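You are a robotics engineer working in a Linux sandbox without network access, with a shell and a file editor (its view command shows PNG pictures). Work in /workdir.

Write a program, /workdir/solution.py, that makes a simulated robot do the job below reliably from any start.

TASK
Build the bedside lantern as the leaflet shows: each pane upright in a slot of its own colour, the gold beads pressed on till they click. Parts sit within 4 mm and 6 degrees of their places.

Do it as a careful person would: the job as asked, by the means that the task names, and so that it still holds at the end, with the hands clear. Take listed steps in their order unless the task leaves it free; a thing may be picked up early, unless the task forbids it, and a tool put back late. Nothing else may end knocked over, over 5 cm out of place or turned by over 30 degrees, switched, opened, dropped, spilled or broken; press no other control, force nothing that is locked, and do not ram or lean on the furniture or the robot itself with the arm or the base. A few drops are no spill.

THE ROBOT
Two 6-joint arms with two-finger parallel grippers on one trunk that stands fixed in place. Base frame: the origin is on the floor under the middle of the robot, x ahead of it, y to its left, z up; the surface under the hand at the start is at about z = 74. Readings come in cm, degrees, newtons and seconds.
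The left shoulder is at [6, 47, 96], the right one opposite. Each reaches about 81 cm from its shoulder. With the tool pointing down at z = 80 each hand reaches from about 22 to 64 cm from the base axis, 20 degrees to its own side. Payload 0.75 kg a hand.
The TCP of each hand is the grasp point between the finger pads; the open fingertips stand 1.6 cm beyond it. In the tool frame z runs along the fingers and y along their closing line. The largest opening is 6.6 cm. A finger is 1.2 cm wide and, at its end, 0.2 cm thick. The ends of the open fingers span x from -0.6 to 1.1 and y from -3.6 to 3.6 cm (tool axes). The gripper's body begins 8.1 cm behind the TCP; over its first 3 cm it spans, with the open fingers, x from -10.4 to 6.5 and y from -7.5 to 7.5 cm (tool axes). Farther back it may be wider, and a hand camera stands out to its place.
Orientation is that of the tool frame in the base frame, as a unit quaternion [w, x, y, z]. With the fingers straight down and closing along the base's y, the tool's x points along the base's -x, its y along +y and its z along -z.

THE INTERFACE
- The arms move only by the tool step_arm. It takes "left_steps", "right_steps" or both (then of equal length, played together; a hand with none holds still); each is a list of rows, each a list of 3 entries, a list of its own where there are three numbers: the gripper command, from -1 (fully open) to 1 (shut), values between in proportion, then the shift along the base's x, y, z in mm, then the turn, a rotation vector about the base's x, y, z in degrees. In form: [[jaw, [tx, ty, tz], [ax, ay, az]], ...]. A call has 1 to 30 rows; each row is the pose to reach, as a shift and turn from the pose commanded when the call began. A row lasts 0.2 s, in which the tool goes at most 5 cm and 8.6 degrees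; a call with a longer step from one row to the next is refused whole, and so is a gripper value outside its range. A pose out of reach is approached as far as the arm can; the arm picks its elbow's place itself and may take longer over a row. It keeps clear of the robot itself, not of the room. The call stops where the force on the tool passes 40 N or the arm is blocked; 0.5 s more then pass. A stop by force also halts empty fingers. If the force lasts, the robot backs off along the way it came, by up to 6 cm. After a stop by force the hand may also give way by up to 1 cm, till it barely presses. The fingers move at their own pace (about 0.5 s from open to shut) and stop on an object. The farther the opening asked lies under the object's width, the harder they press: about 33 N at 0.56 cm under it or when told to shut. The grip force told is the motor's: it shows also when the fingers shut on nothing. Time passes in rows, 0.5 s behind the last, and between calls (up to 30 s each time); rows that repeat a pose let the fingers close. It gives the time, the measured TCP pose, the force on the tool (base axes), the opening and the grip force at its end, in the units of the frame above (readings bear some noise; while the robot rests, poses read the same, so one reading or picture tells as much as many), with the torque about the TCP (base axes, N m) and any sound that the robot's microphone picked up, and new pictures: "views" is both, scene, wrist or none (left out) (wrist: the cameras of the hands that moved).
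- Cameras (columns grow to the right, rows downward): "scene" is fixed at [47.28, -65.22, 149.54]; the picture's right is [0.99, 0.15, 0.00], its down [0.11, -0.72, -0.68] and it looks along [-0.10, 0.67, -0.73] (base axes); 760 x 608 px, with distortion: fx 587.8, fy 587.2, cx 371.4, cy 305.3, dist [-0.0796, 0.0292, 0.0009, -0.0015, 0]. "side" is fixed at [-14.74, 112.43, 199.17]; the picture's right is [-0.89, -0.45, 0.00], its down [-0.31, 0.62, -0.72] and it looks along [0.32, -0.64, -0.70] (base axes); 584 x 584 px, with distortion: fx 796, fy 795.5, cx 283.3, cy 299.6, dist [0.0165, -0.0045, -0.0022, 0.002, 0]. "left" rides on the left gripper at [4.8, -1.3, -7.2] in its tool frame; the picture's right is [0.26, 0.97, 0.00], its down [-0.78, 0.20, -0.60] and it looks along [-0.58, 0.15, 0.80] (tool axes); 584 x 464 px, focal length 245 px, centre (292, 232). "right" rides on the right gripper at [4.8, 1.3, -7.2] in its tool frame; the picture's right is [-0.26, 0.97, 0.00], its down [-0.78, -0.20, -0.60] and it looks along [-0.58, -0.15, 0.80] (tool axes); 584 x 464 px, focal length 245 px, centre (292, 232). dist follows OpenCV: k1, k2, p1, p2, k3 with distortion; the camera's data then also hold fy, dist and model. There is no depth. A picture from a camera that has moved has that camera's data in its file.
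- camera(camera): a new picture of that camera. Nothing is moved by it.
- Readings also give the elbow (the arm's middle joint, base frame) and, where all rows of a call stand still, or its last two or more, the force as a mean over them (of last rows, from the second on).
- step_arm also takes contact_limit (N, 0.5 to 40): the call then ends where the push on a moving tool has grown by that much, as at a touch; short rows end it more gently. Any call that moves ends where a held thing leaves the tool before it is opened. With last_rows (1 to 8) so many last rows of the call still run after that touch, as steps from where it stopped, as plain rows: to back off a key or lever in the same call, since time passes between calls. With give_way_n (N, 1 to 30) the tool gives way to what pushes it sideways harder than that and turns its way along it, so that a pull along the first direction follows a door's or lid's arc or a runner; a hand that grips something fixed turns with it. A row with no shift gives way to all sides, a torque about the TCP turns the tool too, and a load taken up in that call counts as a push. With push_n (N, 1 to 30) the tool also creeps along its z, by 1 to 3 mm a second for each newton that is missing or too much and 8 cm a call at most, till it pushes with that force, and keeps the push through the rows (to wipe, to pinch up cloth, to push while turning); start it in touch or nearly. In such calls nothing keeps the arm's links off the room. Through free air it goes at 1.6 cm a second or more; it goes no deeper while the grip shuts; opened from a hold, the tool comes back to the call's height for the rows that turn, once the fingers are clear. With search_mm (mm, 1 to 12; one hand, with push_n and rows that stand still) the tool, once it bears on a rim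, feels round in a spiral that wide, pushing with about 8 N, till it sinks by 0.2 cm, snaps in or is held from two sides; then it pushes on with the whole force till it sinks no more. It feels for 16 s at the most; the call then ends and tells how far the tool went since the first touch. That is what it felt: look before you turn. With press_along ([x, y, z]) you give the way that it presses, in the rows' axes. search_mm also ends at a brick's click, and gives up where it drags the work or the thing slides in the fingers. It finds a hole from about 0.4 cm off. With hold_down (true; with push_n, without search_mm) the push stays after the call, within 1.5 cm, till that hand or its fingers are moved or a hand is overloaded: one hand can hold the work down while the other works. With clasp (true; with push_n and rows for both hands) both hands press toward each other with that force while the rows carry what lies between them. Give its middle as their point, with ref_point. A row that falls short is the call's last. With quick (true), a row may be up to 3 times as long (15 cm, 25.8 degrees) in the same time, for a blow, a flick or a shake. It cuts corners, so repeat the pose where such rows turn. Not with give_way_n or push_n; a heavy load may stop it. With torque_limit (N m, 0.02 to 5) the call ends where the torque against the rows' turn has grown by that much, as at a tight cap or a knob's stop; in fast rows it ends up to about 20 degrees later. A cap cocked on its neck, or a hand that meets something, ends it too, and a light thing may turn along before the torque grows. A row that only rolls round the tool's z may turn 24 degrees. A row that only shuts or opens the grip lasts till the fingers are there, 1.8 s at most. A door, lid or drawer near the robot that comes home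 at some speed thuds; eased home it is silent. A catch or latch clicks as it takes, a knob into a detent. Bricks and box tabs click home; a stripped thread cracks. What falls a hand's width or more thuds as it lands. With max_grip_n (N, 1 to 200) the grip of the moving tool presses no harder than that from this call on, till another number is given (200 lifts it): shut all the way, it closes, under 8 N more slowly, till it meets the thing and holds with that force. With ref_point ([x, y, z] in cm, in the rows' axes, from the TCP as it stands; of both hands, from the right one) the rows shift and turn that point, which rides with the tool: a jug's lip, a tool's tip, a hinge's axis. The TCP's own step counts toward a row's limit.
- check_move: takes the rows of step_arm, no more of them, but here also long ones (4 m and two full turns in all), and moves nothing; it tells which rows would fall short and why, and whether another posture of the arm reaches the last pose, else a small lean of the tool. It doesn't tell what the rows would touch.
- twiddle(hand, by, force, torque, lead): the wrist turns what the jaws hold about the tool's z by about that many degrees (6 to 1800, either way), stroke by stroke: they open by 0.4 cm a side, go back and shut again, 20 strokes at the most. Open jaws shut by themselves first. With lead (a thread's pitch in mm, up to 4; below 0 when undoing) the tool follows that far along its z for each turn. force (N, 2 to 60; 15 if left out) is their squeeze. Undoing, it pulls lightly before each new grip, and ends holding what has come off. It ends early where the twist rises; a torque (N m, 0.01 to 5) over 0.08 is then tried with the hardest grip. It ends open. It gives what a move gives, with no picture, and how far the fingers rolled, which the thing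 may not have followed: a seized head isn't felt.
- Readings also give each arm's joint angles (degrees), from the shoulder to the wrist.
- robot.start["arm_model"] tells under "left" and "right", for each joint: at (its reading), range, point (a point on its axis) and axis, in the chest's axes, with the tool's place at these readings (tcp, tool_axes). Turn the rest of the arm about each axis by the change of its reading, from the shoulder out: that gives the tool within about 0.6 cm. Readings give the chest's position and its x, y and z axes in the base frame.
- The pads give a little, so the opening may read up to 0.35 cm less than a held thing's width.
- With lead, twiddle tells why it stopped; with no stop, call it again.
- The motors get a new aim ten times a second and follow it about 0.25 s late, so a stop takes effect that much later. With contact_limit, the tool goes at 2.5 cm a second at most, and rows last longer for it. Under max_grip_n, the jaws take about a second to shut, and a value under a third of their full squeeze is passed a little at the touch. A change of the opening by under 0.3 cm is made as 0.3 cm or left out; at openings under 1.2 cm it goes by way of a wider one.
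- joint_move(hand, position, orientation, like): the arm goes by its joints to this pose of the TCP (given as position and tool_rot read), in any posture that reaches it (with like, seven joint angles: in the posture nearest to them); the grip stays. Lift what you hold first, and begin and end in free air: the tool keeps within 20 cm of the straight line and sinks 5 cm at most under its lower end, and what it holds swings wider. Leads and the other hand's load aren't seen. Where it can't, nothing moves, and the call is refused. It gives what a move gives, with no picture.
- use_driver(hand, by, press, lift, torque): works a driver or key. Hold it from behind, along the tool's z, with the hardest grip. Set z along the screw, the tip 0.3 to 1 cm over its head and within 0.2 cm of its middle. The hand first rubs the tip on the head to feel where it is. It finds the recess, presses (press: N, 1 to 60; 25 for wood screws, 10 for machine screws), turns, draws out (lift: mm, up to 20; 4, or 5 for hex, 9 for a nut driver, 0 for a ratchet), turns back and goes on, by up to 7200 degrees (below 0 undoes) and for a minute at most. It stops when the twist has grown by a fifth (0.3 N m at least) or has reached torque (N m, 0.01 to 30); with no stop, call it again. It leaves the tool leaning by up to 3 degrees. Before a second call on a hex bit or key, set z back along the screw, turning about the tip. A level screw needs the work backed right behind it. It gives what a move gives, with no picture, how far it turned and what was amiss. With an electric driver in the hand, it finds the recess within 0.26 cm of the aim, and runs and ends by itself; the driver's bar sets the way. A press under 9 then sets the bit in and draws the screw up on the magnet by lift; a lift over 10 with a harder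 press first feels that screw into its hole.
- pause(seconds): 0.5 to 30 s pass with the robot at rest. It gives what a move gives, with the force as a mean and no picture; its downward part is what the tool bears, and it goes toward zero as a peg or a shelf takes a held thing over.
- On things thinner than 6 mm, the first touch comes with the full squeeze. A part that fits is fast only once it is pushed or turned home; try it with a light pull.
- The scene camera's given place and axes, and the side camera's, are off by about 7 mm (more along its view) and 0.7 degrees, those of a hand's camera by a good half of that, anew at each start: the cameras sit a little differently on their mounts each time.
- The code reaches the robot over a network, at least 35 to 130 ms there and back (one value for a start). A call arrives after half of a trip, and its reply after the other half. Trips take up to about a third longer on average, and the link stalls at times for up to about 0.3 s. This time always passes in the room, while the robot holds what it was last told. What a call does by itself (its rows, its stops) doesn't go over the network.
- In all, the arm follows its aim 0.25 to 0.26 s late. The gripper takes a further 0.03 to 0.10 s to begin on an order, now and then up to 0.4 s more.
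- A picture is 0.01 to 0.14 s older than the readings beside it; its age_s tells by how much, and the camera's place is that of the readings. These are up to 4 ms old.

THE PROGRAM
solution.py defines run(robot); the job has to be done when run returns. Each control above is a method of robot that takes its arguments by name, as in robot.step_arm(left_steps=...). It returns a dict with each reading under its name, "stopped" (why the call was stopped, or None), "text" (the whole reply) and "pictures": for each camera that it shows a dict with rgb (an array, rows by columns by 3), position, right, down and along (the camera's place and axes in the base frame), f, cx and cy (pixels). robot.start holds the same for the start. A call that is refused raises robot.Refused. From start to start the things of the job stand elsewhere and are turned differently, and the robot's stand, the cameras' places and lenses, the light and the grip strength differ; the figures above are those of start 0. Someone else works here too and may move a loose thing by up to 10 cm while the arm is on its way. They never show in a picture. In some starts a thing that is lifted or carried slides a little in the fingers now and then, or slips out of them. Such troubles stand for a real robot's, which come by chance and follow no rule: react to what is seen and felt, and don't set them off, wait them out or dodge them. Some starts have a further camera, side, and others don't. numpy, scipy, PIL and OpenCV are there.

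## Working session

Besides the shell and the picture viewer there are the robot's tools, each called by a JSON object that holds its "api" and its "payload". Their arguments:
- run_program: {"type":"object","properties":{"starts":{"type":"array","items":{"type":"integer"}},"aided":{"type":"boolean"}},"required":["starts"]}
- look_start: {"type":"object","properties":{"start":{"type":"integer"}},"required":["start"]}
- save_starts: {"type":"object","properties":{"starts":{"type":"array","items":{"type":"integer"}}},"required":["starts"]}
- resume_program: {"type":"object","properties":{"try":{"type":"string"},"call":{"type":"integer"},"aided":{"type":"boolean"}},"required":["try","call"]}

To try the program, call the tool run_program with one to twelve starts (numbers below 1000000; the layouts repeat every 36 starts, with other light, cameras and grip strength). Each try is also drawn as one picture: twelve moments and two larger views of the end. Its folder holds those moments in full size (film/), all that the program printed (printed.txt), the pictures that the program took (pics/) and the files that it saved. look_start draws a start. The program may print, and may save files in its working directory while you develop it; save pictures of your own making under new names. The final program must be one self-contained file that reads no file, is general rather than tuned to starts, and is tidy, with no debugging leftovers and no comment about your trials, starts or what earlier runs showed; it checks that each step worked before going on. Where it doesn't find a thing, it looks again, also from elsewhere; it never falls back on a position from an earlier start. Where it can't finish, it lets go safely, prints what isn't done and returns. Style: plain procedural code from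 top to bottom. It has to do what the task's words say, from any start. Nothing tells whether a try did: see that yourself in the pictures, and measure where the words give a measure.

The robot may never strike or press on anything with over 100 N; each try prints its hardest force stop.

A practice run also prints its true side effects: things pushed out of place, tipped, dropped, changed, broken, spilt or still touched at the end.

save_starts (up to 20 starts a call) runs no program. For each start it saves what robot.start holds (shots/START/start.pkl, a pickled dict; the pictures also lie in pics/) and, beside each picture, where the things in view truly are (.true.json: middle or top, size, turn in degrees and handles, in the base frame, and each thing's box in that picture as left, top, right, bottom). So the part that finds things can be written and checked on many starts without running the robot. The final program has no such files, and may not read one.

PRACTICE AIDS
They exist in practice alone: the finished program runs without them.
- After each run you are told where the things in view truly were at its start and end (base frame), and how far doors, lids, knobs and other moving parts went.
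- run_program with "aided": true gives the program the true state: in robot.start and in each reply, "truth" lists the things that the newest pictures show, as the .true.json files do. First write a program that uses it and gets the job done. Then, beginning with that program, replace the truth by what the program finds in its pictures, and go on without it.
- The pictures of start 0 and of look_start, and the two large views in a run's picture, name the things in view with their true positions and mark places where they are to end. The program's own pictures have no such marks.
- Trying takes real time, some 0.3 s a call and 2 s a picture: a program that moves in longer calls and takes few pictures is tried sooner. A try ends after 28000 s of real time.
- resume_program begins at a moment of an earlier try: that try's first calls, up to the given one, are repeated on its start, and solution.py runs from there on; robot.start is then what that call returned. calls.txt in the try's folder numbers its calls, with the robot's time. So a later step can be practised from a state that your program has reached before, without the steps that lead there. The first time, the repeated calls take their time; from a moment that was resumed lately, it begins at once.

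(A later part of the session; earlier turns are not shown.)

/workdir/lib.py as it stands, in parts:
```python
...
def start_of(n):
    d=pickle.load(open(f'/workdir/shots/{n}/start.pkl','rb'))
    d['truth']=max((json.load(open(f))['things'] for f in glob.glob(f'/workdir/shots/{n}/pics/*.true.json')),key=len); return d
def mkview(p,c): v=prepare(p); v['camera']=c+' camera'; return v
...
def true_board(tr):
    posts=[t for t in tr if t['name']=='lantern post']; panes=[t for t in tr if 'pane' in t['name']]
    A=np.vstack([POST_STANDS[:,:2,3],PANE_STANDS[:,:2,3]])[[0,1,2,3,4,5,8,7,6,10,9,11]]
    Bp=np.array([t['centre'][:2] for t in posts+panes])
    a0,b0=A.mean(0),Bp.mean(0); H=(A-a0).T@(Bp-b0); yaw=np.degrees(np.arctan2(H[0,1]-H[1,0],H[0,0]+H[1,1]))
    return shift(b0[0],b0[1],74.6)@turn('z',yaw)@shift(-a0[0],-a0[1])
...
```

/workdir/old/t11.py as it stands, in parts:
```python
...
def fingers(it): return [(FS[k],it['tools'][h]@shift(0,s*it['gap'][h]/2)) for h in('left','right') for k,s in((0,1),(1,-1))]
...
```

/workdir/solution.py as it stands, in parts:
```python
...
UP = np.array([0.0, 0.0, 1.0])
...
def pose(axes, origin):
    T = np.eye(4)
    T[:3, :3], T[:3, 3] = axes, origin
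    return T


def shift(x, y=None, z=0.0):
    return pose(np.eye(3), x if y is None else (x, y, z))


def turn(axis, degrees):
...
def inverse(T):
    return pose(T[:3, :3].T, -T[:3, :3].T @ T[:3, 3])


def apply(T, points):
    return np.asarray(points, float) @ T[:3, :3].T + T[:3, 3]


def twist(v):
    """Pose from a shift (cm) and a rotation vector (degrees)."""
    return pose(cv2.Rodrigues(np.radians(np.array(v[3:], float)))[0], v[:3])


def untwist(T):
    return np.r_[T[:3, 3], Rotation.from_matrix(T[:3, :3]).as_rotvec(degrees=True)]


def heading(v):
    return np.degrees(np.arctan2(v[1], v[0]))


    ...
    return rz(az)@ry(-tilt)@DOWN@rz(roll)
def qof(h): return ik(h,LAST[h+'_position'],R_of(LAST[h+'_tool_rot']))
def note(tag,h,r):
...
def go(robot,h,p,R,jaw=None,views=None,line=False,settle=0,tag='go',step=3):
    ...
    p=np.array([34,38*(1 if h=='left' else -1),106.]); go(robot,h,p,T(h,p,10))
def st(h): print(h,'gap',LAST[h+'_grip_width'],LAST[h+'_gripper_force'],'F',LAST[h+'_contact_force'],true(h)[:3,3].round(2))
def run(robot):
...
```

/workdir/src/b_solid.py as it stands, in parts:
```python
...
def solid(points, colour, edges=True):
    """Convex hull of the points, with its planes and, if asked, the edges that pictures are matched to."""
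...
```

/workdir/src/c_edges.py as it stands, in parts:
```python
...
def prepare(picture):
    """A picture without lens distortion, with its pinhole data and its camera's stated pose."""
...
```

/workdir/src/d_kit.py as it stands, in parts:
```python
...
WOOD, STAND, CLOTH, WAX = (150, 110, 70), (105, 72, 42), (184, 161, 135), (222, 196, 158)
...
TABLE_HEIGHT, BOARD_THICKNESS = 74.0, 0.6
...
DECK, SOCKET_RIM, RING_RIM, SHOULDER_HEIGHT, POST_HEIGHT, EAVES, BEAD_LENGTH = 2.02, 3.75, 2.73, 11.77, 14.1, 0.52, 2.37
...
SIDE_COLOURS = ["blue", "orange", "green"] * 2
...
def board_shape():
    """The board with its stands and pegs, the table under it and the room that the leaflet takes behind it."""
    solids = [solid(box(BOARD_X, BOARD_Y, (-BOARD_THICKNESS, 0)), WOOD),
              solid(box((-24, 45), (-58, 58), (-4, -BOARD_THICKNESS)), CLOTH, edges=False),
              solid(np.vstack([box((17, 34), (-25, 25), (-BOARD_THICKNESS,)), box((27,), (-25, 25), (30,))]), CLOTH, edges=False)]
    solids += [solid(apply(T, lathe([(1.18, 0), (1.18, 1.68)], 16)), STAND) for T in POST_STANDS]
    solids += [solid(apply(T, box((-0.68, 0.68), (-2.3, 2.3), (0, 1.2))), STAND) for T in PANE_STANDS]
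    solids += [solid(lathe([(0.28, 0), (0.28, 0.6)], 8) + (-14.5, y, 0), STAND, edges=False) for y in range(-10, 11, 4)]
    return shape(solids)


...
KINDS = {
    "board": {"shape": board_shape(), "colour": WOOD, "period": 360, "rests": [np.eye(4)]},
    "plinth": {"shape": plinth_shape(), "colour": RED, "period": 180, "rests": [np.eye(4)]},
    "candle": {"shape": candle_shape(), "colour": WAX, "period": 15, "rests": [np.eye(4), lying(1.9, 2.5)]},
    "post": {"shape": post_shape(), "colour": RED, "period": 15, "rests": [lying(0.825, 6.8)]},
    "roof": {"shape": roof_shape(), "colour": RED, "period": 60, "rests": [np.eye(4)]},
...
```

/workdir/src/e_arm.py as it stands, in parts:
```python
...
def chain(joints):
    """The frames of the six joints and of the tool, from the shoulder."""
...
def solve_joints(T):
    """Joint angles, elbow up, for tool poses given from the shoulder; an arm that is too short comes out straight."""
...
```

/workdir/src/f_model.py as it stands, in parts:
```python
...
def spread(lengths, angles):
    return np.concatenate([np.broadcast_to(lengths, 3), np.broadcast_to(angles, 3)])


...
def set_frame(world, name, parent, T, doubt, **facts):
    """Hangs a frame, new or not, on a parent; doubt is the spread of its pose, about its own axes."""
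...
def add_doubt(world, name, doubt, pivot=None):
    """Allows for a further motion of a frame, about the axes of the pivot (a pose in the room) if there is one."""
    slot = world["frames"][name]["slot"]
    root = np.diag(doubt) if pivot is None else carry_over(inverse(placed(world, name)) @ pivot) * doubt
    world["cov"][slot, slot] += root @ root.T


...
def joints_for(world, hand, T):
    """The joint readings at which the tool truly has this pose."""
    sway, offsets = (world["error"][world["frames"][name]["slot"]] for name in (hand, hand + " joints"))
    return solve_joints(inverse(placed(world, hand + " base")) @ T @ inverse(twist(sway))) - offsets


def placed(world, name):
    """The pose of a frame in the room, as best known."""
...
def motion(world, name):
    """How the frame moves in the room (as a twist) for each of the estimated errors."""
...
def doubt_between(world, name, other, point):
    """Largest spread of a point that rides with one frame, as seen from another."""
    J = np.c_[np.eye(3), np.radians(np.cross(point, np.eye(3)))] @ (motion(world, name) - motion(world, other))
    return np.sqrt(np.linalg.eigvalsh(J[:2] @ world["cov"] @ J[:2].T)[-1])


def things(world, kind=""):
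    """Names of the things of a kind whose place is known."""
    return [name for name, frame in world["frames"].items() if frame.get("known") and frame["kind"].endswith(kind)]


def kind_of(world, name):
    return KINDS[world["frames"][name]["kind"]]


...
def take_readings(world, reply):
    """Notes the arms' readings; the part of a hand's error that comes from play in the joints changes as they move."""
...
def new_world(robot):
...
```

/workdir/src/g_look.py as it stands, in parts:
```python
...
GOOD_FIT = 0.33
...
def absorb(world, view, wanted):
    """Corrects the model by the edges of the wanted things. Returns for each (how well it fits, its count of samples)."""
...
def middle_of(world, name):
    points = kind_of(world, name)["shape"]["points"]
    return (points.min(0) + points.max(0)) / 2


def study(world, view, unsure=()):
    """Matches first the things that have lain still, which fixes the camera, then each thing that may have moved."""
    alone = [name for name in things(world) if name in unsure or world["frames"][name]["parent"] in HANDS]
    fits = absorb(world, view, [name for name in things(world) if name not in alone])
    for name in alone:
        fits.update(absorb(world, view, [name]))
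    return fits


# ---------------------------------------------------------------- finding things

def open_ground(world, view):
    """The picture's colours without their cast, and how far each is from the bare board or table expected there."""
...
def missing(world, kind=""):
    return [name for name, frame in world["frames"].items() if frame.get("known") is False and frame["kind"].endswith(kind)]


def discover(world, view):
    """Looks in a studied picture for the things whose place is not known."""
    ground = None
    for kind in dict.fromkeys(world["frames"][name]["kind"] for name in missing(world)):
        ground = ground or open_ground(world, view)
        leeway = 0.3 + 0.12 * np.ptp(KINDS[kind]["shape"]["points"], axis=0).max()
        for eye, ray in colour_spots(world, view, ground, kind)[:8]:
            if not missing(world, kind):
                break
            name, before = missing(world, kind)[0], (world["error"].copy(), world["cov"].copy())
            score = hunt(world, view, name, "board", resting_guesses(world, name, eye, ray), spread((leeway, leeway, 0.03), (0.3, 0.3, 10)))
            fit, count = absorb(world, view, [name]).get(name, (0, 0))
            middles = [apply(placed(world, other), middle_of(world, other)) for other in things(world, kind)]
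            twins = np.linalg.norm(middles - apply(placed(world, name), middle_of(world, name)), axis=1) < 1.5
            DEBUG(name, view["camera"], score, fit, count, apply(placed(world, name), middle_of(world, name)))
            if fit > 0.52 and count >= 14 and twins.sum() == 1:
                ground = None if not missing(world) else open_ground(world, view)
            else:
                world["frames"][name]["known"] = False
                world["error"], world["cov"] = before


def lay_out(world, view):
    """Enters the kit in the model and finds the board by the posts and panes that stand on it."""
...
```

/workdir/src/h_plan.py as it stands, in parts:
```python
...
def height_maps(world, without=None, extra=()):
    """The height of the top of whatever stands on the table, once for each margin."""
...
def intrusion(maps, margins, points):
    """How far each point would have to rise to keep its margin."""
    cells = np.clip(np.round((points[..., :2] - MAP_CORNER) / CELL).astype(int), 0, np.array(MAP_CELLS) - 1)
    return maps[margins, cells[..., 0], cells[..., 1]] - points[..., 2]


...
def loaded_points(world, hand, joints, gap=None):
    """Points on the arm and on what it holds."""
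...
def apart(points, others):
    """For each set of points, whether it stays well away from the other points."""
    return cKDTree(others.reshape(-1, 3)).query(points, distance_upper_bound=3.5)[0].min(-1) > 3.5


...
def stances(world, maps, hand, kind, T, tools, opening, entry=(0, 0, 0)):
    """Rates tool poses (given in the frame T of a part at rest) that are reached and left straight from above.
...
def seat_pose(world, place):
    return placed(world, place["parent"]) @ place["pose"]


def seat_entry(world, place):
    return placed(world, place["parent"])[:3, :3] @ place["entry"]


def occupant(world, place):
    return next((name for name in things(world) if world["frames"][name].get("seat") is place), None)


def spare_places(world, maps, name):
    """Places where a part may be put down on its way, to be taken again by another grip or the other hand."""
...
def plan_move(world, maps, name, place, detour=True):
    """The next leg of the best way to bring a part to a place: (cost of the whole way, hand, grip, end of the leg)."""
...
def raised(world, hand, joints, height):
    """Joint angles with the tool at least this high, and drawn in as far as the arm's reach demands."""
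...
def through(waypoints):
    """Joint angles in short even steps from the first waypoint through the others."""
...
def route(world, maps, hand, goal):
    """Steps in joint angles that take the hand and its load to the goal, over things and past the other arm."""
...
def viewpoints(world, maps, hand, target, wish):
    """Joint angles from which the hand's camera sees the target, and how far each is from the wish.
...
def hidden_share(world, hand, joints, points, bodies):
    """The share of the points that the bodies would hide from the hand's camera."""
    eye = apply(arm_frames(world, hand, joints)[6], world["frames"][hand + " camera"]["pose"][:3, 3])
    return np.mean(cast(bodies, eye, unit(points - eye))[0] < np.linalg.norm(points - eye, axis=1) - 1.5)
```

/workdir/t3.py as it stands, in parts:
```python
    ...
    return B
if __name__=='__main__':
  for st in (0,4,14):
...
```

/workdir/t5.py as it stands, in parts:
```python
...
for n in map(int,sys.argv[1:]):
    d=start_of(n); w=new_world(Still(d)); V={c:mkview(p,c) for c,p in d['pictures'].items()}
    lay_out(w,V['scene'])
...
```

View /workdir/v/a.png

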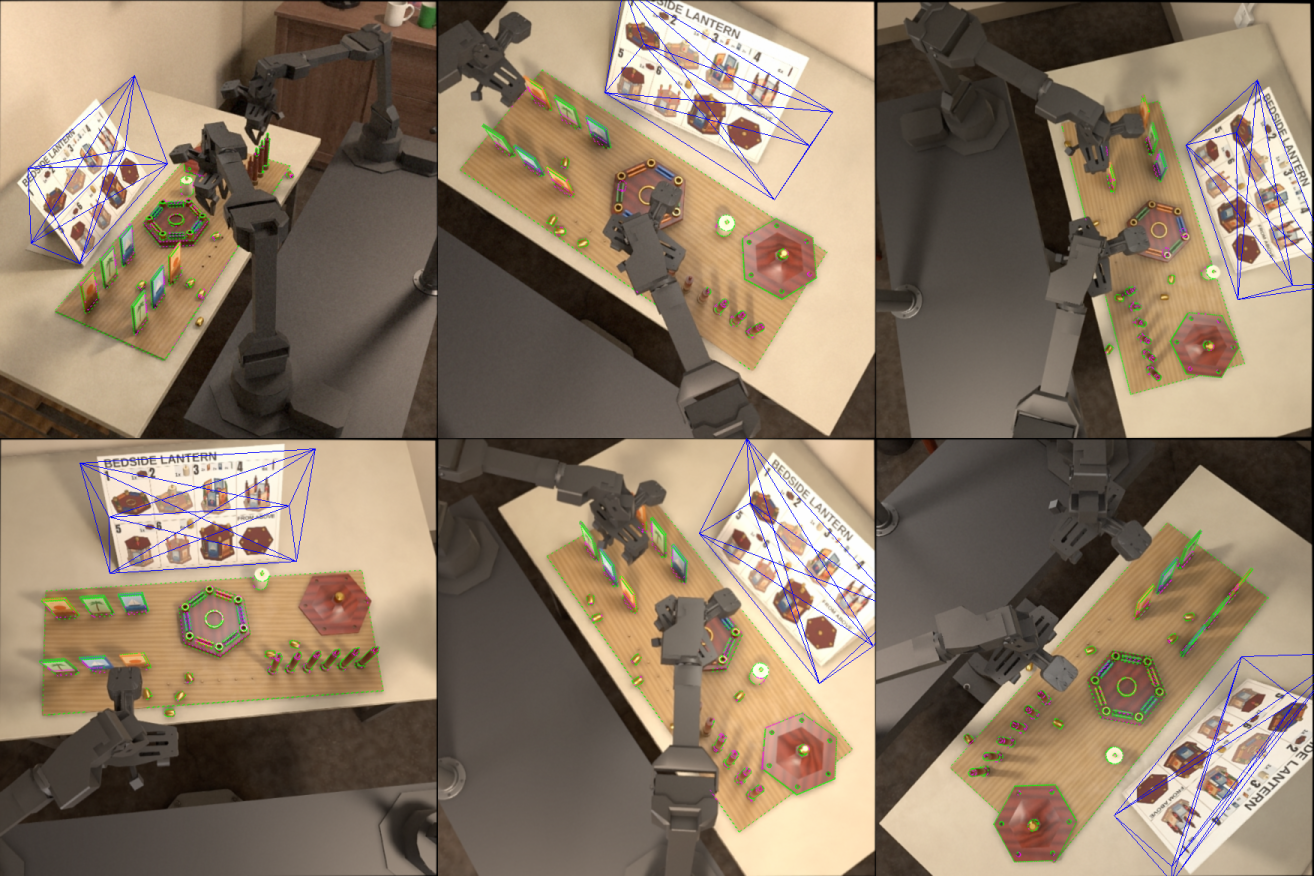

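```bash
cd /workdir && python3 - <<'E'
p='/workdir/src/d_kit.py'; s=open(p).read()
s=s.replace('''CLOTH, edges=False),
              solid(np.vstack([box((17, 34), (-25, 25), (-BOARD_THICKNESS,)), box((27,), (-25, 25), (30,))]), CLOTH, edges=False)]
''','''CLOTH, edges=False)]
    solids += [solid(box((x, x + 6), (-24, 24), (-BOARD_THICKNESS, z)), CLOTH, edges=False) for x, z in ((17, 11), (23, 22), (29, 32))]
''')
open(p,'w').write(s)
p='/workdir/src/g_look.py'; s=open(p).read()
a=s.index('def study('); b=s.index('# ---------------------------------------------------------------- finding things')
s=s[:a]+'''def allow_slip(world, name, amount):
    """Allows for a thing having slid by about this much, in the fingers that hold it or on what it rests on."""
    parent = world["frames"][name]["parent"]
    if parent in HANDS:
        add_doubt(world, name, amount * spread((1, 0.06, 1), (0.9, 14, 0.9)), placed(world, parent) @ shift(0.3, 0, 1.0))
    else:
        middle = apply(placed(world, name), middle_of(world, name))
        add_doubt(world, name, amount * spread((1, 1, 0.05), (0.5, 0.5, 8)), shift(middle))


def poor(fit):
    return fit is not None and fit[0] < GOOD_FIT and fit[1] >= 14


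def good(fit):
    return fit is not None and fit[0] > 0.42 and fit[1] >= 12


def study(world, view, unsure=()):
    """Matches first the things that have lain still, which fixes the camera, then each thing that may have moved."""
    alone = [name for name in things(world) if name in unsure or world["frames"][name]["parent"] in HANDS]
    fits = absorb(world, view, [name for name in things(world) if name not in alone])
    for name in alone:
        fits.update(absorb(world, view, [name]))
        if poor(fits.get(name)):
            before = world["error"].copy(), world["cov"].copy()
            allow_slip(world, name, 0.8)
            fit = absorb(world, view, [name]).get(name)
            if good(fit):
                fits[name] = fit
            else:
                world["error"], world["cov"] = before
    return fits


def weigh_ends(world, view, name):
    """Tests which end of a bead has the hole, and turns the bead round in the model if the evidence says so."""
    frame, error, cov = world["frames"][name], world["error"].copy(), world["cov"].copy()
    poses, fits = [frame["pose"] @ twist(error[frame["slot"]])], []
    poses.append(poses[0] @ shift(0, 0, BEAD_LENGTH) @ turn("x", 180))
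    for T in poses:
        set_frame(world, name, frame["parent"], T, spread(0.06, (3, 3, 0)))
        fits.append(absorb(world, view, [name]).get(name, (0, 0)))
        world["error"], world["cov"] = error.copy(), cov.copy()
    frame["evidence"] = frame.get("evidence", 0) + (fits[0][0] - fits[1][0]) * min(fits[0][1], fits[1][1])
    DEBUG("ends", name, view["camera"], fits, frame["evidence"])
    set_frame(world, name, frame["parent"], poses[int(frame["evidence"] < 0)], spread(0.06, (3, 3, 0)), evidence=abs(frame["evidence"]))
    absorb(world, view, [name])


'''+s[b:]
s=s.replace('''    for kind in dict.fromkeys(world["frames"][name]["kind"] for name in missing(world)):
        ground =''','''    for kind in dict.fromkeys(world["frames"][name]["kind"] for name in missing(world)):
        if kind == "bead" and missing(world, "plinth") + missing(world, "roof"):
            continue
        ground =''')
s=s.replace('''if fit > 0.52 and count >= 14 and twins.sum() == 1:
                ground = None if not missing(world) else open_ground(world, view)''','''if count >= 14 and (score + fit) / 2 > 0.36 + 1.2 / np.sqrt(count) and twins.sum() == 1:
                world["frames"][name].update(seat=None, sightings=0, misses=0, evidence=0)
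                ground = None if not missing(world) else open_ground(world, view)''')
open(p,'w').write(s)
E
cat > src/i_move.py <<'E'


# ---------------------------------------------------------------- moving and looking

SAG = np.array([0, 1.0, 0.5, 0, 0.15, 0])  # how far the joints hang from their command
FRICTION = np.array([0.13, 0.75, 0.28, 0.16, 0.22, 0.2])  # and how far they trail it


def play(world, hand, commands, **options):
    """Runs commanded joint angles as rows and returns the last reply; a stop raises RuntimeError."""
    arm = world[hand]
    for first in range(0, len(commands), 30):
        poses = chain(np.array(commands[first:first + 30]))[6]
        turns = Rotation.from_matrix(poses[:, :3, :3] @ arm["command"][:3, :3].T).as_rotvec(degrees=True)
        shifts = 10 * (poses[:, :3, 3] - arm["command"][:3, 3])
        rows = [[arm["jaw"], s.tolist(), t.tolist()] for s, t in zip(shifts, turns)]
        reply = world["robot"].step_arm(**{hand + "_steps": rows}, **options)
        take_readings(world, reply)
        arm["command"] = poses[-1]
        DEBUG("play", hand, commands[first:first + 30], reply)
        if "commanded pose is now" in reply["text"]:
            arm["command"] = arm["read"]
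        if reply["stopped"] or arm["command"] is arm["read"]:
            raise RuntimeError(reply["stopped"] or "a pose was out of reach")
    return reply


def follow(world, hand, steps):
    """Moves through joint angles, leading each joint by its sag and friction."""
    before, commands = world[hand]["joints"], []
    lead = solve_joints(world[hand]["command"]) - before
    for joints in steps:
        push = np.clip((joints - before) / 0.1, -1, 1)
        lead = lead + np.abs(push) * (np.sign(push) * FRICTION - SAG - lead)
        commands.append(joints + lead)
        before = joints
    return play(world, hand, commands)


def set_command(world, hand, joints):
    """A short move to an absolute pose, after which the program and the robot agree on what is commanded."""
    T = chain(joints - SAG)[6]
    x, y, z, w = Rotation.from_matrix(T[:3, :3]).as_quat().tolist()
    take_readings(world, world["robot"].joint_move(hand=hand, position=(T[:3, 3] + SHOULDER[hand]).tolist(), orientation=[w, x, y, z]))
    world[hand]["command"] = T


def set_fingers(world, hand, gap):
    world[hand]["jaw"] = float(1 - 2 * gap / WIDEST)
    return play(world, hand, [solve_joints(world[hand]["command"])] * 2)


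def glide(world, hand, T, pace=1.5):
    """Takes the tool in a straight line to a pose."""
    start = placed(world, hand)
    way = untwist(inverse(start) @ T)
    count = int(max(np.linalg.norm(way[:3]) / pace, np.linalg.norm(way[3:]) / 4)) + 2
    steps = joints_for(world, hand, start @ twist(np.arange(1, count + 1)[:, None] / count * way))
    if np.any(steps[:, 2] < 16) or np.abs(np.diff(steps, axis=0, prepend=[world[hand]["joints"]])).max() > 40:
        raise RuntimeError("the straight way is out of reach")
    return follow(world, hand, steps)


def nudge(world, hand, point, by):
    """Shifts a point that rides with the hand by a small step, using only the three stiff joints."""
    arm = world[hand]
    slopes = motion(world, hand)[:, world["frames"][hand + " joints"]["slot"]][:, :3]
    change = np.r_[np.linalg.solve(slopes[:3] + np.radians(np.cross(slopes[3:].T, point).T), by), 0, 0, 0]
    lead, wanted = solve_joints(arm["command"]) - arm["joints"], 0.7 * np.sign(change) * FRICTION - SAG
    lead = np.where(change > 0.03, np.maximum(lead, wanted), np.where(change < -0.03, np.minimum(lead, wanted), lead))
    return play(world, hand, [arm["joints"] + lead + share * change for share in (0.5, 1, 1)])


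def settle(world, hand, T, point, slack, tries=5):
    """Nudges until a point in the hand's frame is where the pose T would have it; returns the sideways miss."""
    for remaining in range(tries, -1, -1):
        at = apply(placed(world, hand), point)
        miss = apply(T, point) - at
        DEBUG("settle", hand, miss)
        if remaining == 0 or np.linalg.norm(miss[:2]) < slack and abs(miss[2]) < max(slack, 0.15):
            return np.linalg.norm(miss[:2])
        nudge(world, hand, at, miss)


def travel(world, hand, goal):
    """Takes the hand to joint angles in free air, parking the other hand if it is in the way."""
    maps = height_maps(world)
    steps = route(world, maps, hand, goal)
    if steps is None and not is_parked(world, OTHER[hand]):
        park(world, OTHER[hand])
        steps = route(world, maps, hand, goal)
    if steps is None:
        raise RuntimeError("there is no free path")
    follow(world, hand, steps)
    if np.linalg.norm(world[hand]["read"][:3, 3] - chain(goal)[6][:3, 3]) > 0.7:
        set_command(world, hand, goal)


def is_parked(world, hand):
    return np.abs(world[hand]["joints"] - PARKED[hand]).max() < 5


def park(world, hand):
    if not is_parked(world, hand):
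        steps = route(world, height_maps(world), hand, PARKED[hand])
        if steps is None:
            raise RuntimeError("there is no free path")
        follow(world, hand, steps)
        set_command(world, hand, PARKED[hand])


def look(world, camera, unsure=()):
    """Takes a picture and corrects the model by it; a loose thing that keeps missing its place counts as lost."""
    view = prepare(world["robot"].camera(camera=camera)["pictures"][camera])
    view["camera"] = camera + " camera"
    DEBUG("look", view, unsure)
    fits = study(world, view, unsure)
    for name, fit in fits.items():
        frame = world["frames"][name]
        frame["sightings"] = frame.get("sightings", 0) + good(fit)
        frame["misses"] = 0 if good(fit) else frame.get("misses", 0) + poor(fit)
        if frame["parent"] == "board" and frame["misses"] > min(frame["sightings"], 2) and name != "plinth":
            print(f"The {frame['kind']} is not where it was.")
            frame["known"] = False
        elif frame["kind"] == "bead" and good(fit) and fit[1] > 24 and frame.get("seat") is None and frame["evidence"] < 25:
            weigh_ends(world, view, name)
    discover(world, view)
    DEBUG("looked", view, fits)
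    return fits


def go_and_see(world, hand, target, wish, points=None, bodies=None, avoid=None):
    """Takes the hand to a viewpoint near the wish from which the points are seen; returns whether there is one."""
    maps, other = height_maps(world), OTHER[hand]
    joints, cost = viewpoints(world, maps, hand, target, wish)
    avoid = loaded_points(world, other, world[other]["joints"]) if avoid is None else avoid
    k = np.flatnonzero(apart(loaded_points(world, hand, joints, WIDEST), avoid))[:40]
    if points is not None:
        cost[k] += [5 * hidden_share(world, hand, q, points, bodies) for q in joints[k]]
    for best in k[np.argsort(cost[k])][:6]:
        steps = route(world, maps, hand, joints[best])
        if steps is not None:
            follow(world, hand, steps)
            if world[hand]["jaw"] > -1 and world[hand]["holds"] is None:
                set_fingers(world, hand, WIDEST)
            return True
    return False


# board x, y (for the left hand; mirrored for the right), then azimuth, elevation, distance and roll of the line of sight
SURVEY = [(-6, 27, -15, 60, 37, 0), (-14, 34, 30, 70, 30, 60), (-2, 22, -60, 35, 30, 0), (-14, 12, -90, 70, 24, -60),
          (2, 26, -30, 70, 30, 150), (-4, 0, -30, 55, 30, 0), (-12, 4, -50, 72, 30, -150), (0, 0, -50, 30, 24, 0)]


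def survey_view(world, hand, x, y, azimuth, elevation, distance, roll):
    side = 1 if hand == "left" else -1
    if go_and_see(world, hand, apply(placed(world, "board"), (x, side * y, 2)), (side * azimuth, elevation, distance, side * roll)):
        look(world, hand)


def look_from_afar(world):
    for camera in ("scene", "side"):
        if camera + " camera" in world["frames"]:
            look(world, camera)


def survey(world):
    """Finds the kit, and learns the arms' and cameras' errors by seeing it from many postures."""
    for hand in HANDS:
        set_command(world, hand, raised(world, hand, world[hand]["joints"], 104))
    for hand in HANDS:
        follow(world, hand, through([world[hand]["joints"], PARKED[hand]]))
    view = prepare(world["robot"].camera(camera="scene")["pictures"]["scene"])
    view["camera"] = "scene camera"
    if lay_out(world, view) < 0.25:
        raise RuntimeError("the board with the kit is not to be seen")
    look_from_afar(world)
    for hand in HANDS:
        for wish in SURVEY:
            survey_view(world, hand, *wish)
        park(world, hand)


def search(world):
    """Looks for lost things: from afar with the arms out of the way, then closely where they were, then everywhere."""
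    if not missing(world):
        return
    for hand in HANDS:
        park(world, hand)
    look_from_afar(world)
    for name in missing(world):
        last = apply(placed(world, name), middle_of(world, name)) * (1, 1, 0) + (TABLE_HEIGHT + 2) * UP
        for hand in sorted(HANDS, key=lambda hand: np.linalg.norm(SHOULDER[hand] - last)):
            for swing, elevation in ((0, 72), (50, 45), (-50, 45)):
                if name in missing(world) and go_and_see(world, hand, last, (heading(last - SHOULDER[hand]) + swing, elevation, 30, 0)):
                    look(world, hand)
            park(world, hand)
    for hand in HANDS:
        for wish in SURVEY:
            if missing(world):
                survey_view(world, hand, *wish)
        park(world, hand)
E
cat > src/j_skills.py <<'E'


# ---------------------------------------------------------------- taking and placing

HOVER = 0.5
STIFFNESS = np.array([300.0, 490, 360, 230, 230, 230])  # N cm for each degree between a joint and its command


def clear_the_line(world, hand, line):
    """Parks the other hand if it stands in the way of these tool poses; returns the points that this arm sweeps."""
    swept, other = loaded_points(world, hand, joints_for(world, hand, line), WIDEST), OTHER[hand]
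    if not apart(swept, loaded_points(world, other, world[other]["joints"])).all():
        park(world, other)
    return swept


def lose(world, name):
    """Notes that a thing is no longer in the hand or at its place."""
    T = inverse(placed(world, "board")) @ placed(world, name)
    set_frame(world, name, "board", T, np.zeros(6), known=False, seat=None)
    for hand in HANDS:
        if world[hand]["holds"] == name:
            world[hand]["holds"] = None


def check_grip(world, hand):
    name, width = world[hand]["holds"], world[hand]["grip"]["width"]
    if not max(width - 0.6, 0.15) < world[hand]["gap"] < width + 0.5:
        lose(world, name)
        raise RuntimeError(f"the {world['frames'][name]['kind']} is not in the fingers")


def take(world, hand, name, grip):
    """Grips a part from above and lifts it clear."""
    kind, start = world["frames"][name]["kind"], placed(world, name)
    cost, rise = stances(world, height_maps(world, name), hand, kind, start, grip["tools"], grip["opening"])
    tool, rise = grip["tools"][cost.argmin()], max(rise[cost.argmin()], 5.0)
    line = shift(np.linspace(0, rise, 4)[:, None] * UP) @ start @ tool
    clear_the_line(world, hand, line)
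    set_fingers(world, hand, grip["opening"])
    travel(world, hand, joints_for(world, hand, line[-1]))
    for height, leeway in ((4.0, 0.3), (0.0, 0.1)):
        glide(world, hand, shift(height * UP) @ placed(world, name) @ tool)
        allow_slip(world, name, leeway)
        fit = look(world, hand, [name]).get(name)
        if poor(fit):
            lose(world, name)
            raise RuntimeError(f"the {kind} is not where it was")
        change = untwist(inverse(start) @ placed(world, name))
        if np.linalg.norm(change[:3]) > 0.8 or np.linalg.norm(change[3:]) > 15:
            raise RuntimeError(f"the {kind} lies otherwise than it seemed")
    settle(world, hand, placed(world, name) @ tool, apply(inverse(tool), grip["point"]), 0.12)
    set_fingers(world, hand, 0)
    pads = placed(world, hand) @ shift(apply(inverse(tool), grip["point"]))
    ideal = placed(world, hand) @ inverse(tool)
    askew = untwist(inverse(pads) @ placed(world, name) @ inverse(ideal) @ pads) * (1, 0, 1, 0, 1, 0)
    held = inverse(placed(world, hand)) @ pads @ twist(askew) @ inverse(pads) @ ideal
    set_frame(world, name, hand, held, spread(0.04, 0.5), seat=None)
    world[hand].update(holds=name, grip=grip)
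    check_grip(world, hand)
    glide(world, hand, shift(rise * UP) @ placed(world, hand))
    see_load(world, hand, 0.25)


def see_load(world, hand, slip):
    """Checks that the part is still held and measures how it sits in the fingers."""
    check_grip(world, hand)
    allow_slip(world, world[hand]["holds"], slip)
    return look(world, hand).get(world[hand]["holds"])


def post_watcher(world, hand, place, line, swept):
    """Takes the other hand's camera to where it sees the held part go into its seat, across the fingers' plane."""
    name, hover = world[hand]["holds"], shift((place["depth"] + HOVER) * UP) @ line[0]
    foot = apply(seat_pose(world, place), (place["depth"] + HOVER) * UP)
    points = foot + np.linspace(0, 2 * middle_of(world, name)[2], 5)[:, None] * UP
    bodies = [(kind_of(world, other)["shape"], placed(world, other)) for other in things(world) if other != name]
    wish = (heading(hover[:3, 1]) + np.array([0, 180]), 30, 17, 0)
    return go_and_see(world, OTHER[hand], points[1], wish, points, bodies + [(GRIPPER_SHAPE, hover)], swept)


def put(world, hand, place):
    """Carries the held part to a place, lowers it in under the eyes of both hands' cameras and lets go."""
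    name, grip = world[hand]["holds"], world[hand]["grip"]
    kind, depth = world["frames"][name]["kind"], place["depth"]
    alike = turn("z", np.arange(0, 360, KINDS[kind]["period"]))
    tools = alike @ inverse(placed(world, name)) @ placed(world, hand)
    entry = seat_entry(world, place)
    cost, rise = stances(world, height_maps(world), hand, kind, seat_pose(world, place), tools, grip["opening"], entry)
    alike, rise = alike[cost.argmin()], rise[cost.argmin()]

    def tool_at(height):
        return shift(height * UP) @ seat_pose(world, place) @ alike @ inverse(placed(world, name)) @ placed(world, hand)

    def foot():
        return apply(inverse(placed(world, hand)) @ placed(world, name), np.zeros(3))

    line = shift(np.linspace(0, 1, 4)[:, None] * (entry + rise * UP)) @ tool_at(0)
    swept = clear_the_line(world, hand, line)
    travel(world, hand, joints_for(world, hand, line[-1]))
    cameras = [OTHER[hand], hand] if depth and post_watcher(world, hand, place, line, swept) else [hand]
    allow_slip(world, "plinth", 0.1)
    see_load(world, hand, 0.25)
    look(world, cameras[0])
    glide(world, hand, shift(0.4 * entry) @ tool_at(depth + HOVER + 0.8))
    for attempt in range(6):
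        glide(world, hand, tool_at(depth + HOVER))
        for _ in range(3):
            settle(world, hand, tool_at(depth + HOVER), foot(), place["slack"])
            check_grip(world, hand)
            allow_slip(world, name, 0.02)
            for camera in cameras:
                look(world, camera)
            if settle(world, hand, tool_at(depth + HOVER), foot(), place["slack"], 0) < 1.3 * place["slack"]:
                break
        if lower(world, hand, tool_at, foot(), depth, kind == "bead" and depth > 0):
            break
        print(f"The {kind} met the rim; aiming again.")
        allow_slip(world, name, 0.15)
        allow_slip(world, "plinth", 0.05)
    else:
        glide(world, hand, shift(entry) @ tool_at(rise))
        raise RuntimeError(f"the {kind} does not go in")
    set_fingers(world, hand, grip["opening"])
    world[hand]["holds"] = None
    set_frame(world, name, place["parent"], place["pose"] @ alike, spread((0.05, 0.08, 0.05), (0.6, 1.0, 0.5)), seat=place)
    allow_slip(world, "plinth", 0.05)
    glide(world, hand, shift(max(rise - depth, 4) * UP) @ placed(world, hand))
    fits = [look(world, camera, [name]).get(name) for camera in cameras[:1]]
    DEBUG("put", name, place)
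    if not any(map(good, fits)) and any(map(poor, fits)):
        lose(world, name)
        raise RuntimeError(f"the {kind} did not stay in its place")


def lower(world, hand, tool_at, foot, depth, snaps):
    """Lowers the part in steps; returns whether it went all the way down."""
    for height in np.linspace(depth - 0.1, -0.1, int(depth / 0.65) + 2):
        glide(world, hand, tool_at(height), 0.4)
        miss = apply(placed(world, hand), foot) - apply(tool_at(height), foot)
        DEBUG("lower", hand, height, miss)
        if miss[2] > 0.38 and height + miss[2] > 0.3:
            return snaps and height + miss[2] < depth - 0.5 and press(world, hand, tool_at, foot)
    return not snaps or press(world, hand, tool_at, foot)


def press(world, hand, tool_at, foot):
    """Presses straight down, harder and harder, until a click is heard; returns whether there was one."""
    start = solve_joints(world[hand]["command"])
    slopes = motion(world, hand)[:, world["frames"][hand + " joints"]["slot"]]
    lever = np.degrees(slopes[2] + np.radians(np.cross(slopes[3:].T, apply(placed(world, hand), foot))[:, 2]))
    for force in range(4, 33, 4):
        reply = play(world, hand, [start - force * lever / STIFFNESS] * 2)
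        DEBUG("press", hand, force, apply(placed(world, hand), foot) - apply(tool_at(0), foot), reply)
        if "click" in reply["text"]:
            break
    play(world, hand, [start - 0.5 * force * lever / STIFFNESS, start])
    return "click" in reply["text"]
E
cat > src/k_job.py <<'E'


# ---------------------------------------------------------------- the job

def back_off(world):
    """After trouble: notes what has left the fingers and takes the hands straight up until they are clear."""
    for hand in HANDS:
        if world[hand]["holds"] and world[hand]["gap"] < max(world[hand]["grip"]["width"] - 0.6, 0.15):
            lose(world, world[hand]["holds"])
        if world[hand]["holds"] is None and world[hand]["jaw"] == 1:
            set_fingers(world, hand, world[hand]["grip"]["opening"])
        depth = intrusion(height_maps(world), TRAVEL, loaded_points(world, hand, world[hand]["joints"])).max()
        if depth > 0.3:
            glide(world, hand, shift(min(depth + 0.5, 6) * UP) @ placed(world, hand))


def unload(world, hand, place):
    """Puts the held part in its place if this grip can, otherwise down where the next grip can go on from."""
    name, grip = world[hand]["holds"], world[hand]["grip"]
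    kind, maps = world["frames"][name]["kind"], height_maps(world)
    tools = turn("z", np.arange(0, 360, KINDS[kind]["period"])) @ inverse(placed(world, name)) @ placed(world, hand)

    def cost(end):
        return stances(world, maps, hand, kind, seat_pose(world, end), tools, grip["opening"], seat_entry(world, end))[0].min()

    if np.isinf(cost(place)):
        place = min(spare_places(world, maps, name), key=cost)
    if np.isinf(cost(place)):
        raise RuntimeError(f"there is nowhere to put the {kind}")
    put(world, hand, place)


def bring(world, kind, place, finals):
    """Brings a part of this kind to its place, whatever goes wrong on the way; returns whether it is there."""
    end = place
    for attempt in range(10):
        try:
            DEBUG("step", kind, place)
            hand = next((hand for hand in HANDS if world[hand]["holds"]), None)
            if hand is None:
                search(world)
                names = [name for name in things(world, kind)
                         if not any(world["frames"][name].get("seat") is final for final in finals)]
                plans = [(*plan_move(world, height_maps(world, name), name, place, False), name) for name in names]
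                if min((plan[0] for plan in plans), default=0) > 6:
                    plans = [(*plan_move(world, height_maps(world, name), name, place), name) for name in names]
                cost, hand, grip, end, name = min(plans, key=lambda plan: plan[0], default=(np.inf,) * 5)
                DEBUG("plan", name, cost, hand, grip, end)
                if np.isinf(cost):
                    return False
                take(world, hand, name, grip)
            unload(world, hand, end)
            if occupant(world, place):
                return True
        except (RuntimeError, world["robot"].Refused) as trouble:
            print(f"Trouble with a {kind}: {trouble}.")
            back_off(world)
    return False


def run(robot):
    world = new_world(robot)
    DEBUG("world", world)
    survey(world)
    search(world)

    def far_first(places, hand):
        return sorted(places, key=lambda place: -np.linalg.norm(seat_pose(world, place)[:2, 3] - SHOULDER[hand][:2]))

    steps = [("candle", RING)]
    steps += [(SIDE_COLOURS[k] + " pane", SLOTS[k]) for k in np.argsort([-np.linalg.norm(seat_pose(world, place)[:2, 3] - SHOULDER["left"][:2]) for place in SLOTS])]
    steps += [("post", place) for place in far_first(SOCKETS, "right")]
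    steps += [("roof", TOP)] + [("bead", place) for place in PINS]
    for number, (kind, place) in enumerate(steps):
        if not bring(world, kind, place, [place for _, place in steps[:number]]):
            print(f"Not done: the {kind} and what follows it.")
            break
    for hand in HANDS:
        park(world, hand)
E
cat > hooks.py <<'E'


# ---- development hooks (never in the final file)
import pickle as _pk, time as _tm, os as _os
_D = {'w': None, 'log': [], 'n': 0, 'calls': 0, 't0': _tm.process_time(), 'time': 0, 'truth': None}
np.set_printoptions(linewidth=250, suppress=True, precision=2)
_ALL = [RING] + SLOTS + SOCKETS + [TOP] + PINS
def _pname(p):
    for k, q in enumerate(_ALL):
        if q is p: return (['ring'] + ['slot%d' % i for i in range(6)] + ['socket%d' % i for i in range(6)] + ['top'] + ['pin%d' % i for i in range(6)])[k]
    return None if p is None else 'spare%s' % p['pose'][:3, 3].round(0)
def _snap(w):
    fr = {k: dict(f, seat=next((i for i, q in enumerate(_ALL) if q is f.get('seat')), f.get('seat'))) for k, f in w['frames'].items()}
    return {**{k: v for k, v in w.items() if k not in ('robot', 'frames')}, 'frames': fr}
def _unsnap(s, robot=None):
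    for f in s['frames'].values():
        if isinstance(f.get('seat'), int): f['seat'] = _ALL[f['seat']]
    s['robot'] = robot
    return s
class _Spy:
    def __init__(s, r): s.r = r; s.start = r.start; s.Refused = r.Refused
    def __getattr__(s, k):
        def f(**a):
            _D['calls'] += 1; o = getattr(s.r, k)(**a); _D['time'] = o.get('time_s', _D['time'])
            if o.get('truth'): _D['truth'] = o['truth']
            if k == 'camera': _D['pic'] = {x: y for x, y in o['pictures'][a['camera']].items() if x != 'rgb'}
            extra = [l for l in o['text'].split('\n') if l and not l.startswith(('left', 'right', 'chest', 'time_s'))] if k != 'camera' else []
            if extra: print('   #%d %s: %s' % (_D['calls'], k, ' | '.join(extra)[:400]))
            return o
        return f
def DEBUG(tag, *a):
    w = _D['w']; c = '#%d' % _D['calls']
    if tag == 'world':
        _D['w'] = a[0]; a[0]['robot'] = _Spy(a[0]['robot']); _os.makedirs('dbg', exist_ok=True)
    elif tag == 'play':
        _D['log'].append((_D['calls'], a[0], np.array(a[1]), w[a[0]]['joints'].copy(), w[a[0]]['force'], w[a[0]]['gap'], _D.get('ctx')))
    elif tag == 'look':
        if not _D.get('dry'): _pk.dump((_snap(w), _D['pic'], a[0]['camera'], list(a[1])), open('dbg/look%04d.pkl' % _D['calls'], 'wb'))
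        _D['before'] = {k: placed(w, k) for k in things(w)}; _D['cam'] = placed(w, a[0]['camera'])
    elif tag == 'looked':
        f = a[1]; held = [w[h]['holds'] for h in HANDS if w[h]['holds']]; o = ''
        for k in held:
            h = w['frames'][k]['parent']
            o += ' %s %.2f/%d d%s sd %.2f' % (k, *f.get(k, (0, 0)), (inverse(placed(w, 'plinth')) @ placed(w, k))[:3, 3] - (inverse(_D['before']['plinth']) @ _D['before'][k])[:3, 3], doubt_between(w, k, 'plinth', placed(w, k)[:3, 3]))
        print('  %s look %s n%d mean %.2f%s%s' % (c, a[0]['camera'][:5], len(f), np.mean([x[0] for x in f.values()] or 0), o, ''.join(' LOW %s %.2f/%d' % (k, *x) for k, x in f.items() if x[0] < .38 and x[1] >= 12)))
    elif tag == 'step':
        print('%s t=%.0f cpu=%.0f STEP %s %s' % (c, _D['time'], _tm.process_time() - _D['t0'], a[0], _pname(a[1])))
        if not _D.get('dry'): _pk.dump(_snap(w), open('dbg/step%04d.pkl' % _D['calls'], 'wb')); _pk.dump(_D['log'], open('dbg/moves.pkl', 'wb'))
    elif tag == 'plan':
        g = a[3]
        if isinstance(g, dict): print(' plan %s cost %.2f %s width %.2f tilt %.0f -> %s' % (a[0], a[1], a[2], g['width'], np.degrees(np.arctan2(-g['tools'][0][2, 0], -g['tools'][0][2, 2])), _pname(a[4])))
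        else: print(' no plan')
    elif tag == 'settle': print('    settle', a[1])
    elif tag == 'lower': print('   %s lower %.2f miss %s F %s' % (c, a[1], a[2], w[a[0]]['force']))
    elif tag == 'press': print('   %s press %.0f at %s F %s' % (c, a[1], a[2], w[a[0]]['force']))
    elif tag == 'put': print(' put', a[0], untwist(twist(w['error'][w['frames'][a[0]]['slot']])), 'plinth', untwist(inverse(placed(w, 'board')) @ placed(w, 'plinth')))
    elif tag == 'ends': print('    ends', a[0], a[1][:5], np.array(a[2]).ravel(), '%.1f' % a[3])
    else: print('    found?', tag, a[0][:5], '%.2f %.2f/%d' % a[1:4], a[4])
E
cat > build.sh <<'E'
#!/bin/sh
# dev build: ./build.sh [extra files]; final build: ./build.sh final
cd /workdir
if [ "$1" = final ]; then cat src/*.py | grep -v '^ *DEBUG(' > solution.py; else cat src/*.py hooks.py "$@" > solution.py; fi
E
chmod +x build.sh
cat > dry.py <<'E'
# kinematic dry run: true layout, perfect robot, no pictures
from lib import *
import lib
exec(open('hooks.py').read(),lib.__dict__)
class Bot:
    class Refused(Exception): pass
    def __init__(s,d):
        s.start=d; s.T={}; s.gap={h:6.6 for h in HANDS}; s.t=0; s.pics=0; s.lead={h:np.zeros(6) for h in HANDS}
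        for h in HANDS:
            w,x,y,z=d[h+'_tool_rot']; s.T[h]=pose(Rotation.from_quat([x,y,z,w]).as_matrix(),d[h+'_position']-SHOULDER[h])
    def rep(s):
        o=dict(stopped=None,text='left click',time_s=s.t)
        for h,T in s.T.items():
            q=Rotation.from_matrix(T[:3,:3]).as_quat(); o.update({h+'_position':T[:3,3]+SHOULDER[h],h+'_tool_rot':[q[3],*q[:3]],h+'_grip_width':s.gap[h],h+'_contact_force':[0,0,0]})
        return o
    def joint_move(s,hand,position,orientation):
        w,x,y,z=orientation; s.T[hand]=pose(Rotation.from_quat([x,y,z,w]).as_matrix(),position-SHOULDER[hand]); s.t+=1.5; return s.rep()
    def step_arm(s,**k):
        for h in HANDS:
            if h+'_steps' in k:
                R=k[h+'_steps']; a=np.array([[0]*6]+[r[1]+r[2] for r in R]); a[:,:3]/=10; P=twist(a)
                dd=np.linalg.norm(np.diff(a[:,:3],axis=0),axis=1).max(); da=np.linalg.norm(untwist(inverse(P[:-1])@P[1:])[:,3:],axis=1).max()
                if dd>5 or da>8.6: print('LONG',dd,da)
                s.T[h]=pose(P[-1,:3,:3]@s.T[h][:3,:3],s.T[h][:3,3]+a[-1,:3]); s.t+=.2*len(R)+.6
                s.gap[h]=(1-R[-1][0])*3.3 if R[-1][0]<1 else s.width
        return s.rep()
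def dry(n,beads=None):
    d=start_of(n); bot=Bot(d); lib._D.update(dry=True,calls=0); lib.SAG[:]=0; lib.FRICTION[:]=0
    def look(world,camera,unsure=()): bot.pics+=1; return {k:(.7,50) for k in things(world)}
    def survey(w):
        v=mkview(d['pictures']['scene'],'scene'); lay_out(w,v)
        B=true_board(d['truth']); set_frame(w,'board',None,B,np.zeros(6))
        for t in d['truth']:
            for k in('plinth','candle','roof'):
                if k in t['name']: set_frame(w,k,'board',inverse(B)@shift(t['centre'][0],t['centre'][1],74.6)@turn('z',t['yaw']+90),np.zeros(6),known=True)
        for rep in range(2):
            for c in d['pictures']: v=mkview(d['pictures'][c],c); study(w,v,[]); discover(w,v)
        for k in missing(w): del w['frames'][k]
        P={k:inverse(placed(w,'board'))@placed(w,k) for k in things(w,'bead')}; w['error']*=0
        for k,T in P.items(): set_frame(w,k,'board',T,np.zeros(6))
        for h in HANDS: follow(w,h,through([w[h]['joints'],PARKED[h]]))
        for h in HANDS:
            for wish in SURVEY: survey_view(w,h,*wish)
            park(w,h)
    def take(world,hand,name,grip): bot.width=grip['width']; return take0(world,hand,name,grip)
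    lib.look,lib.survey,lib.take=look,survey,take
    lib.run(bot); print('END',n,'t',round(bot.t),'pics',bot.pics,'calls',lib._D['calls'])
take0=lib.take
if __name__=='__main__':
    for n in map(int,sys.argv[1:]): dry(n)
E
export OMP_NUM_THREADS=1 OPENBLAS_NUM_THREADS=1; time python3 dry.py 0 2>&1 | grep -vE "settle|lower|press|found|^ put"
```

```text
#22 t=83 cpu=4 STEP candle ring
 plan candle cost 0.03 right width 3.79 tilt 30 -> ring
#37 t=107 cpu=4 STEP green pane slot5
 plan pane 4 cost 1.72 left width 5.63 tilt 45 -> slot5
#56 t=142 cpu=4 STEP blue pane slot0
 plan pane 3 cost 1.66 left width 0.52 tilt 68 -> slot0
#72 t=168 cpu=4 STEP orange pane slot4
 plan pane 5 cost 0.39 left width 0.52 tilt 45 -> slot4
#91 t=211 cpu=5 STEP orange pane slot1
 plan pane 0 cost 0.18 left width 0.52 tilt 30 -> slot1
#107 t=239 cpu=5 STEP blue pane slot3
 plan pane 1 cost 0.25 left width 0.52 tilt 30 -> slot3
#125 t=274 cpu=5 STEP green pane slot2
 plan pane 2 cost 0.37 left width 0.52 tilt 30 -> slot2
#143 t=315 cpu=5 STEP post socket0
 plan post 0 cost 0.24 left width 0.67 tilt 45 -> socket0
#161 t=353 cpu=5 STEP post socket1
 plan post 1 cost 0.26 left width 0.67 tilt 45 -> socket1
#179 t=387 cpu=6 STEP post socket5
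 plan post 2 cost 0.54 right width 0.67 tilt 45 -> socket5
#199 t=428 cpu=6 STEP post socket2
 plan post 3 cost 0.49 right width 0.67 tilt 45 -> socket2
#215 t=461 cpu=6 STEP post socket4
 plan post 4 cost 0.15 right width 0.67 tilt 30 -> socket4
#231 t=493 cpu=7 STEP post socket3
 plan post 5 cost 0.16 right width 0.67 tilt 30 -> socket3
#249 t=530 cpu=7 STEP roof top
 plan roof cost 0.35 right width 2.17 tilt 45 -> top
#268 t=564 cpu=7 STEP bead pin0
 plan bead 0 cost 1.72 left width 1.75 tilt -45 -> pin0
#288 t=601 cpu=7 STEP bead pin1
 plan bead 3 cost 0.68 left width 1.75 tilt 60 -> pin1
#308 t=637 cpu=8 STEP bead pin2
 plan bead 5 cost 0.87 left width 1.75 tilt 60 -> pin2
#329 t=679 cpu=8 STEP bead pin3
 plan bead 2 cost 1.27 left width 1.75 tilt -60 -> pin3
#350 t=723 cpu=8 STEP bead pin4
 plan bead 1 cost inf left width 1.75 tilt -60 -> pin4
Not done: the bead and what follows it.
END 0 t 736 pics 160 calls 354
real	0m9.295s
user	0m8.835s
sys	0m0.219s
```

```bash
cd /workdir
python3 - <<'E'
p='/workdir/hooks.py'; s=open(p).read()
s=s.replace("            _D['calls'] += 1; o","            if _D['calls'] > _D.get('limit', 2500): _pk.dump(_D['log'], open('dbg/moves.pkl', 'wb')); raise KeyError('dev stop')\n            _D['calls'] += 1; o")
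open(p,'w').write(s)
E
echo "_D['limit']=260" > x.py; ./build.sh x.py; python3 -c "import solution"
```

```text
(no output)
```

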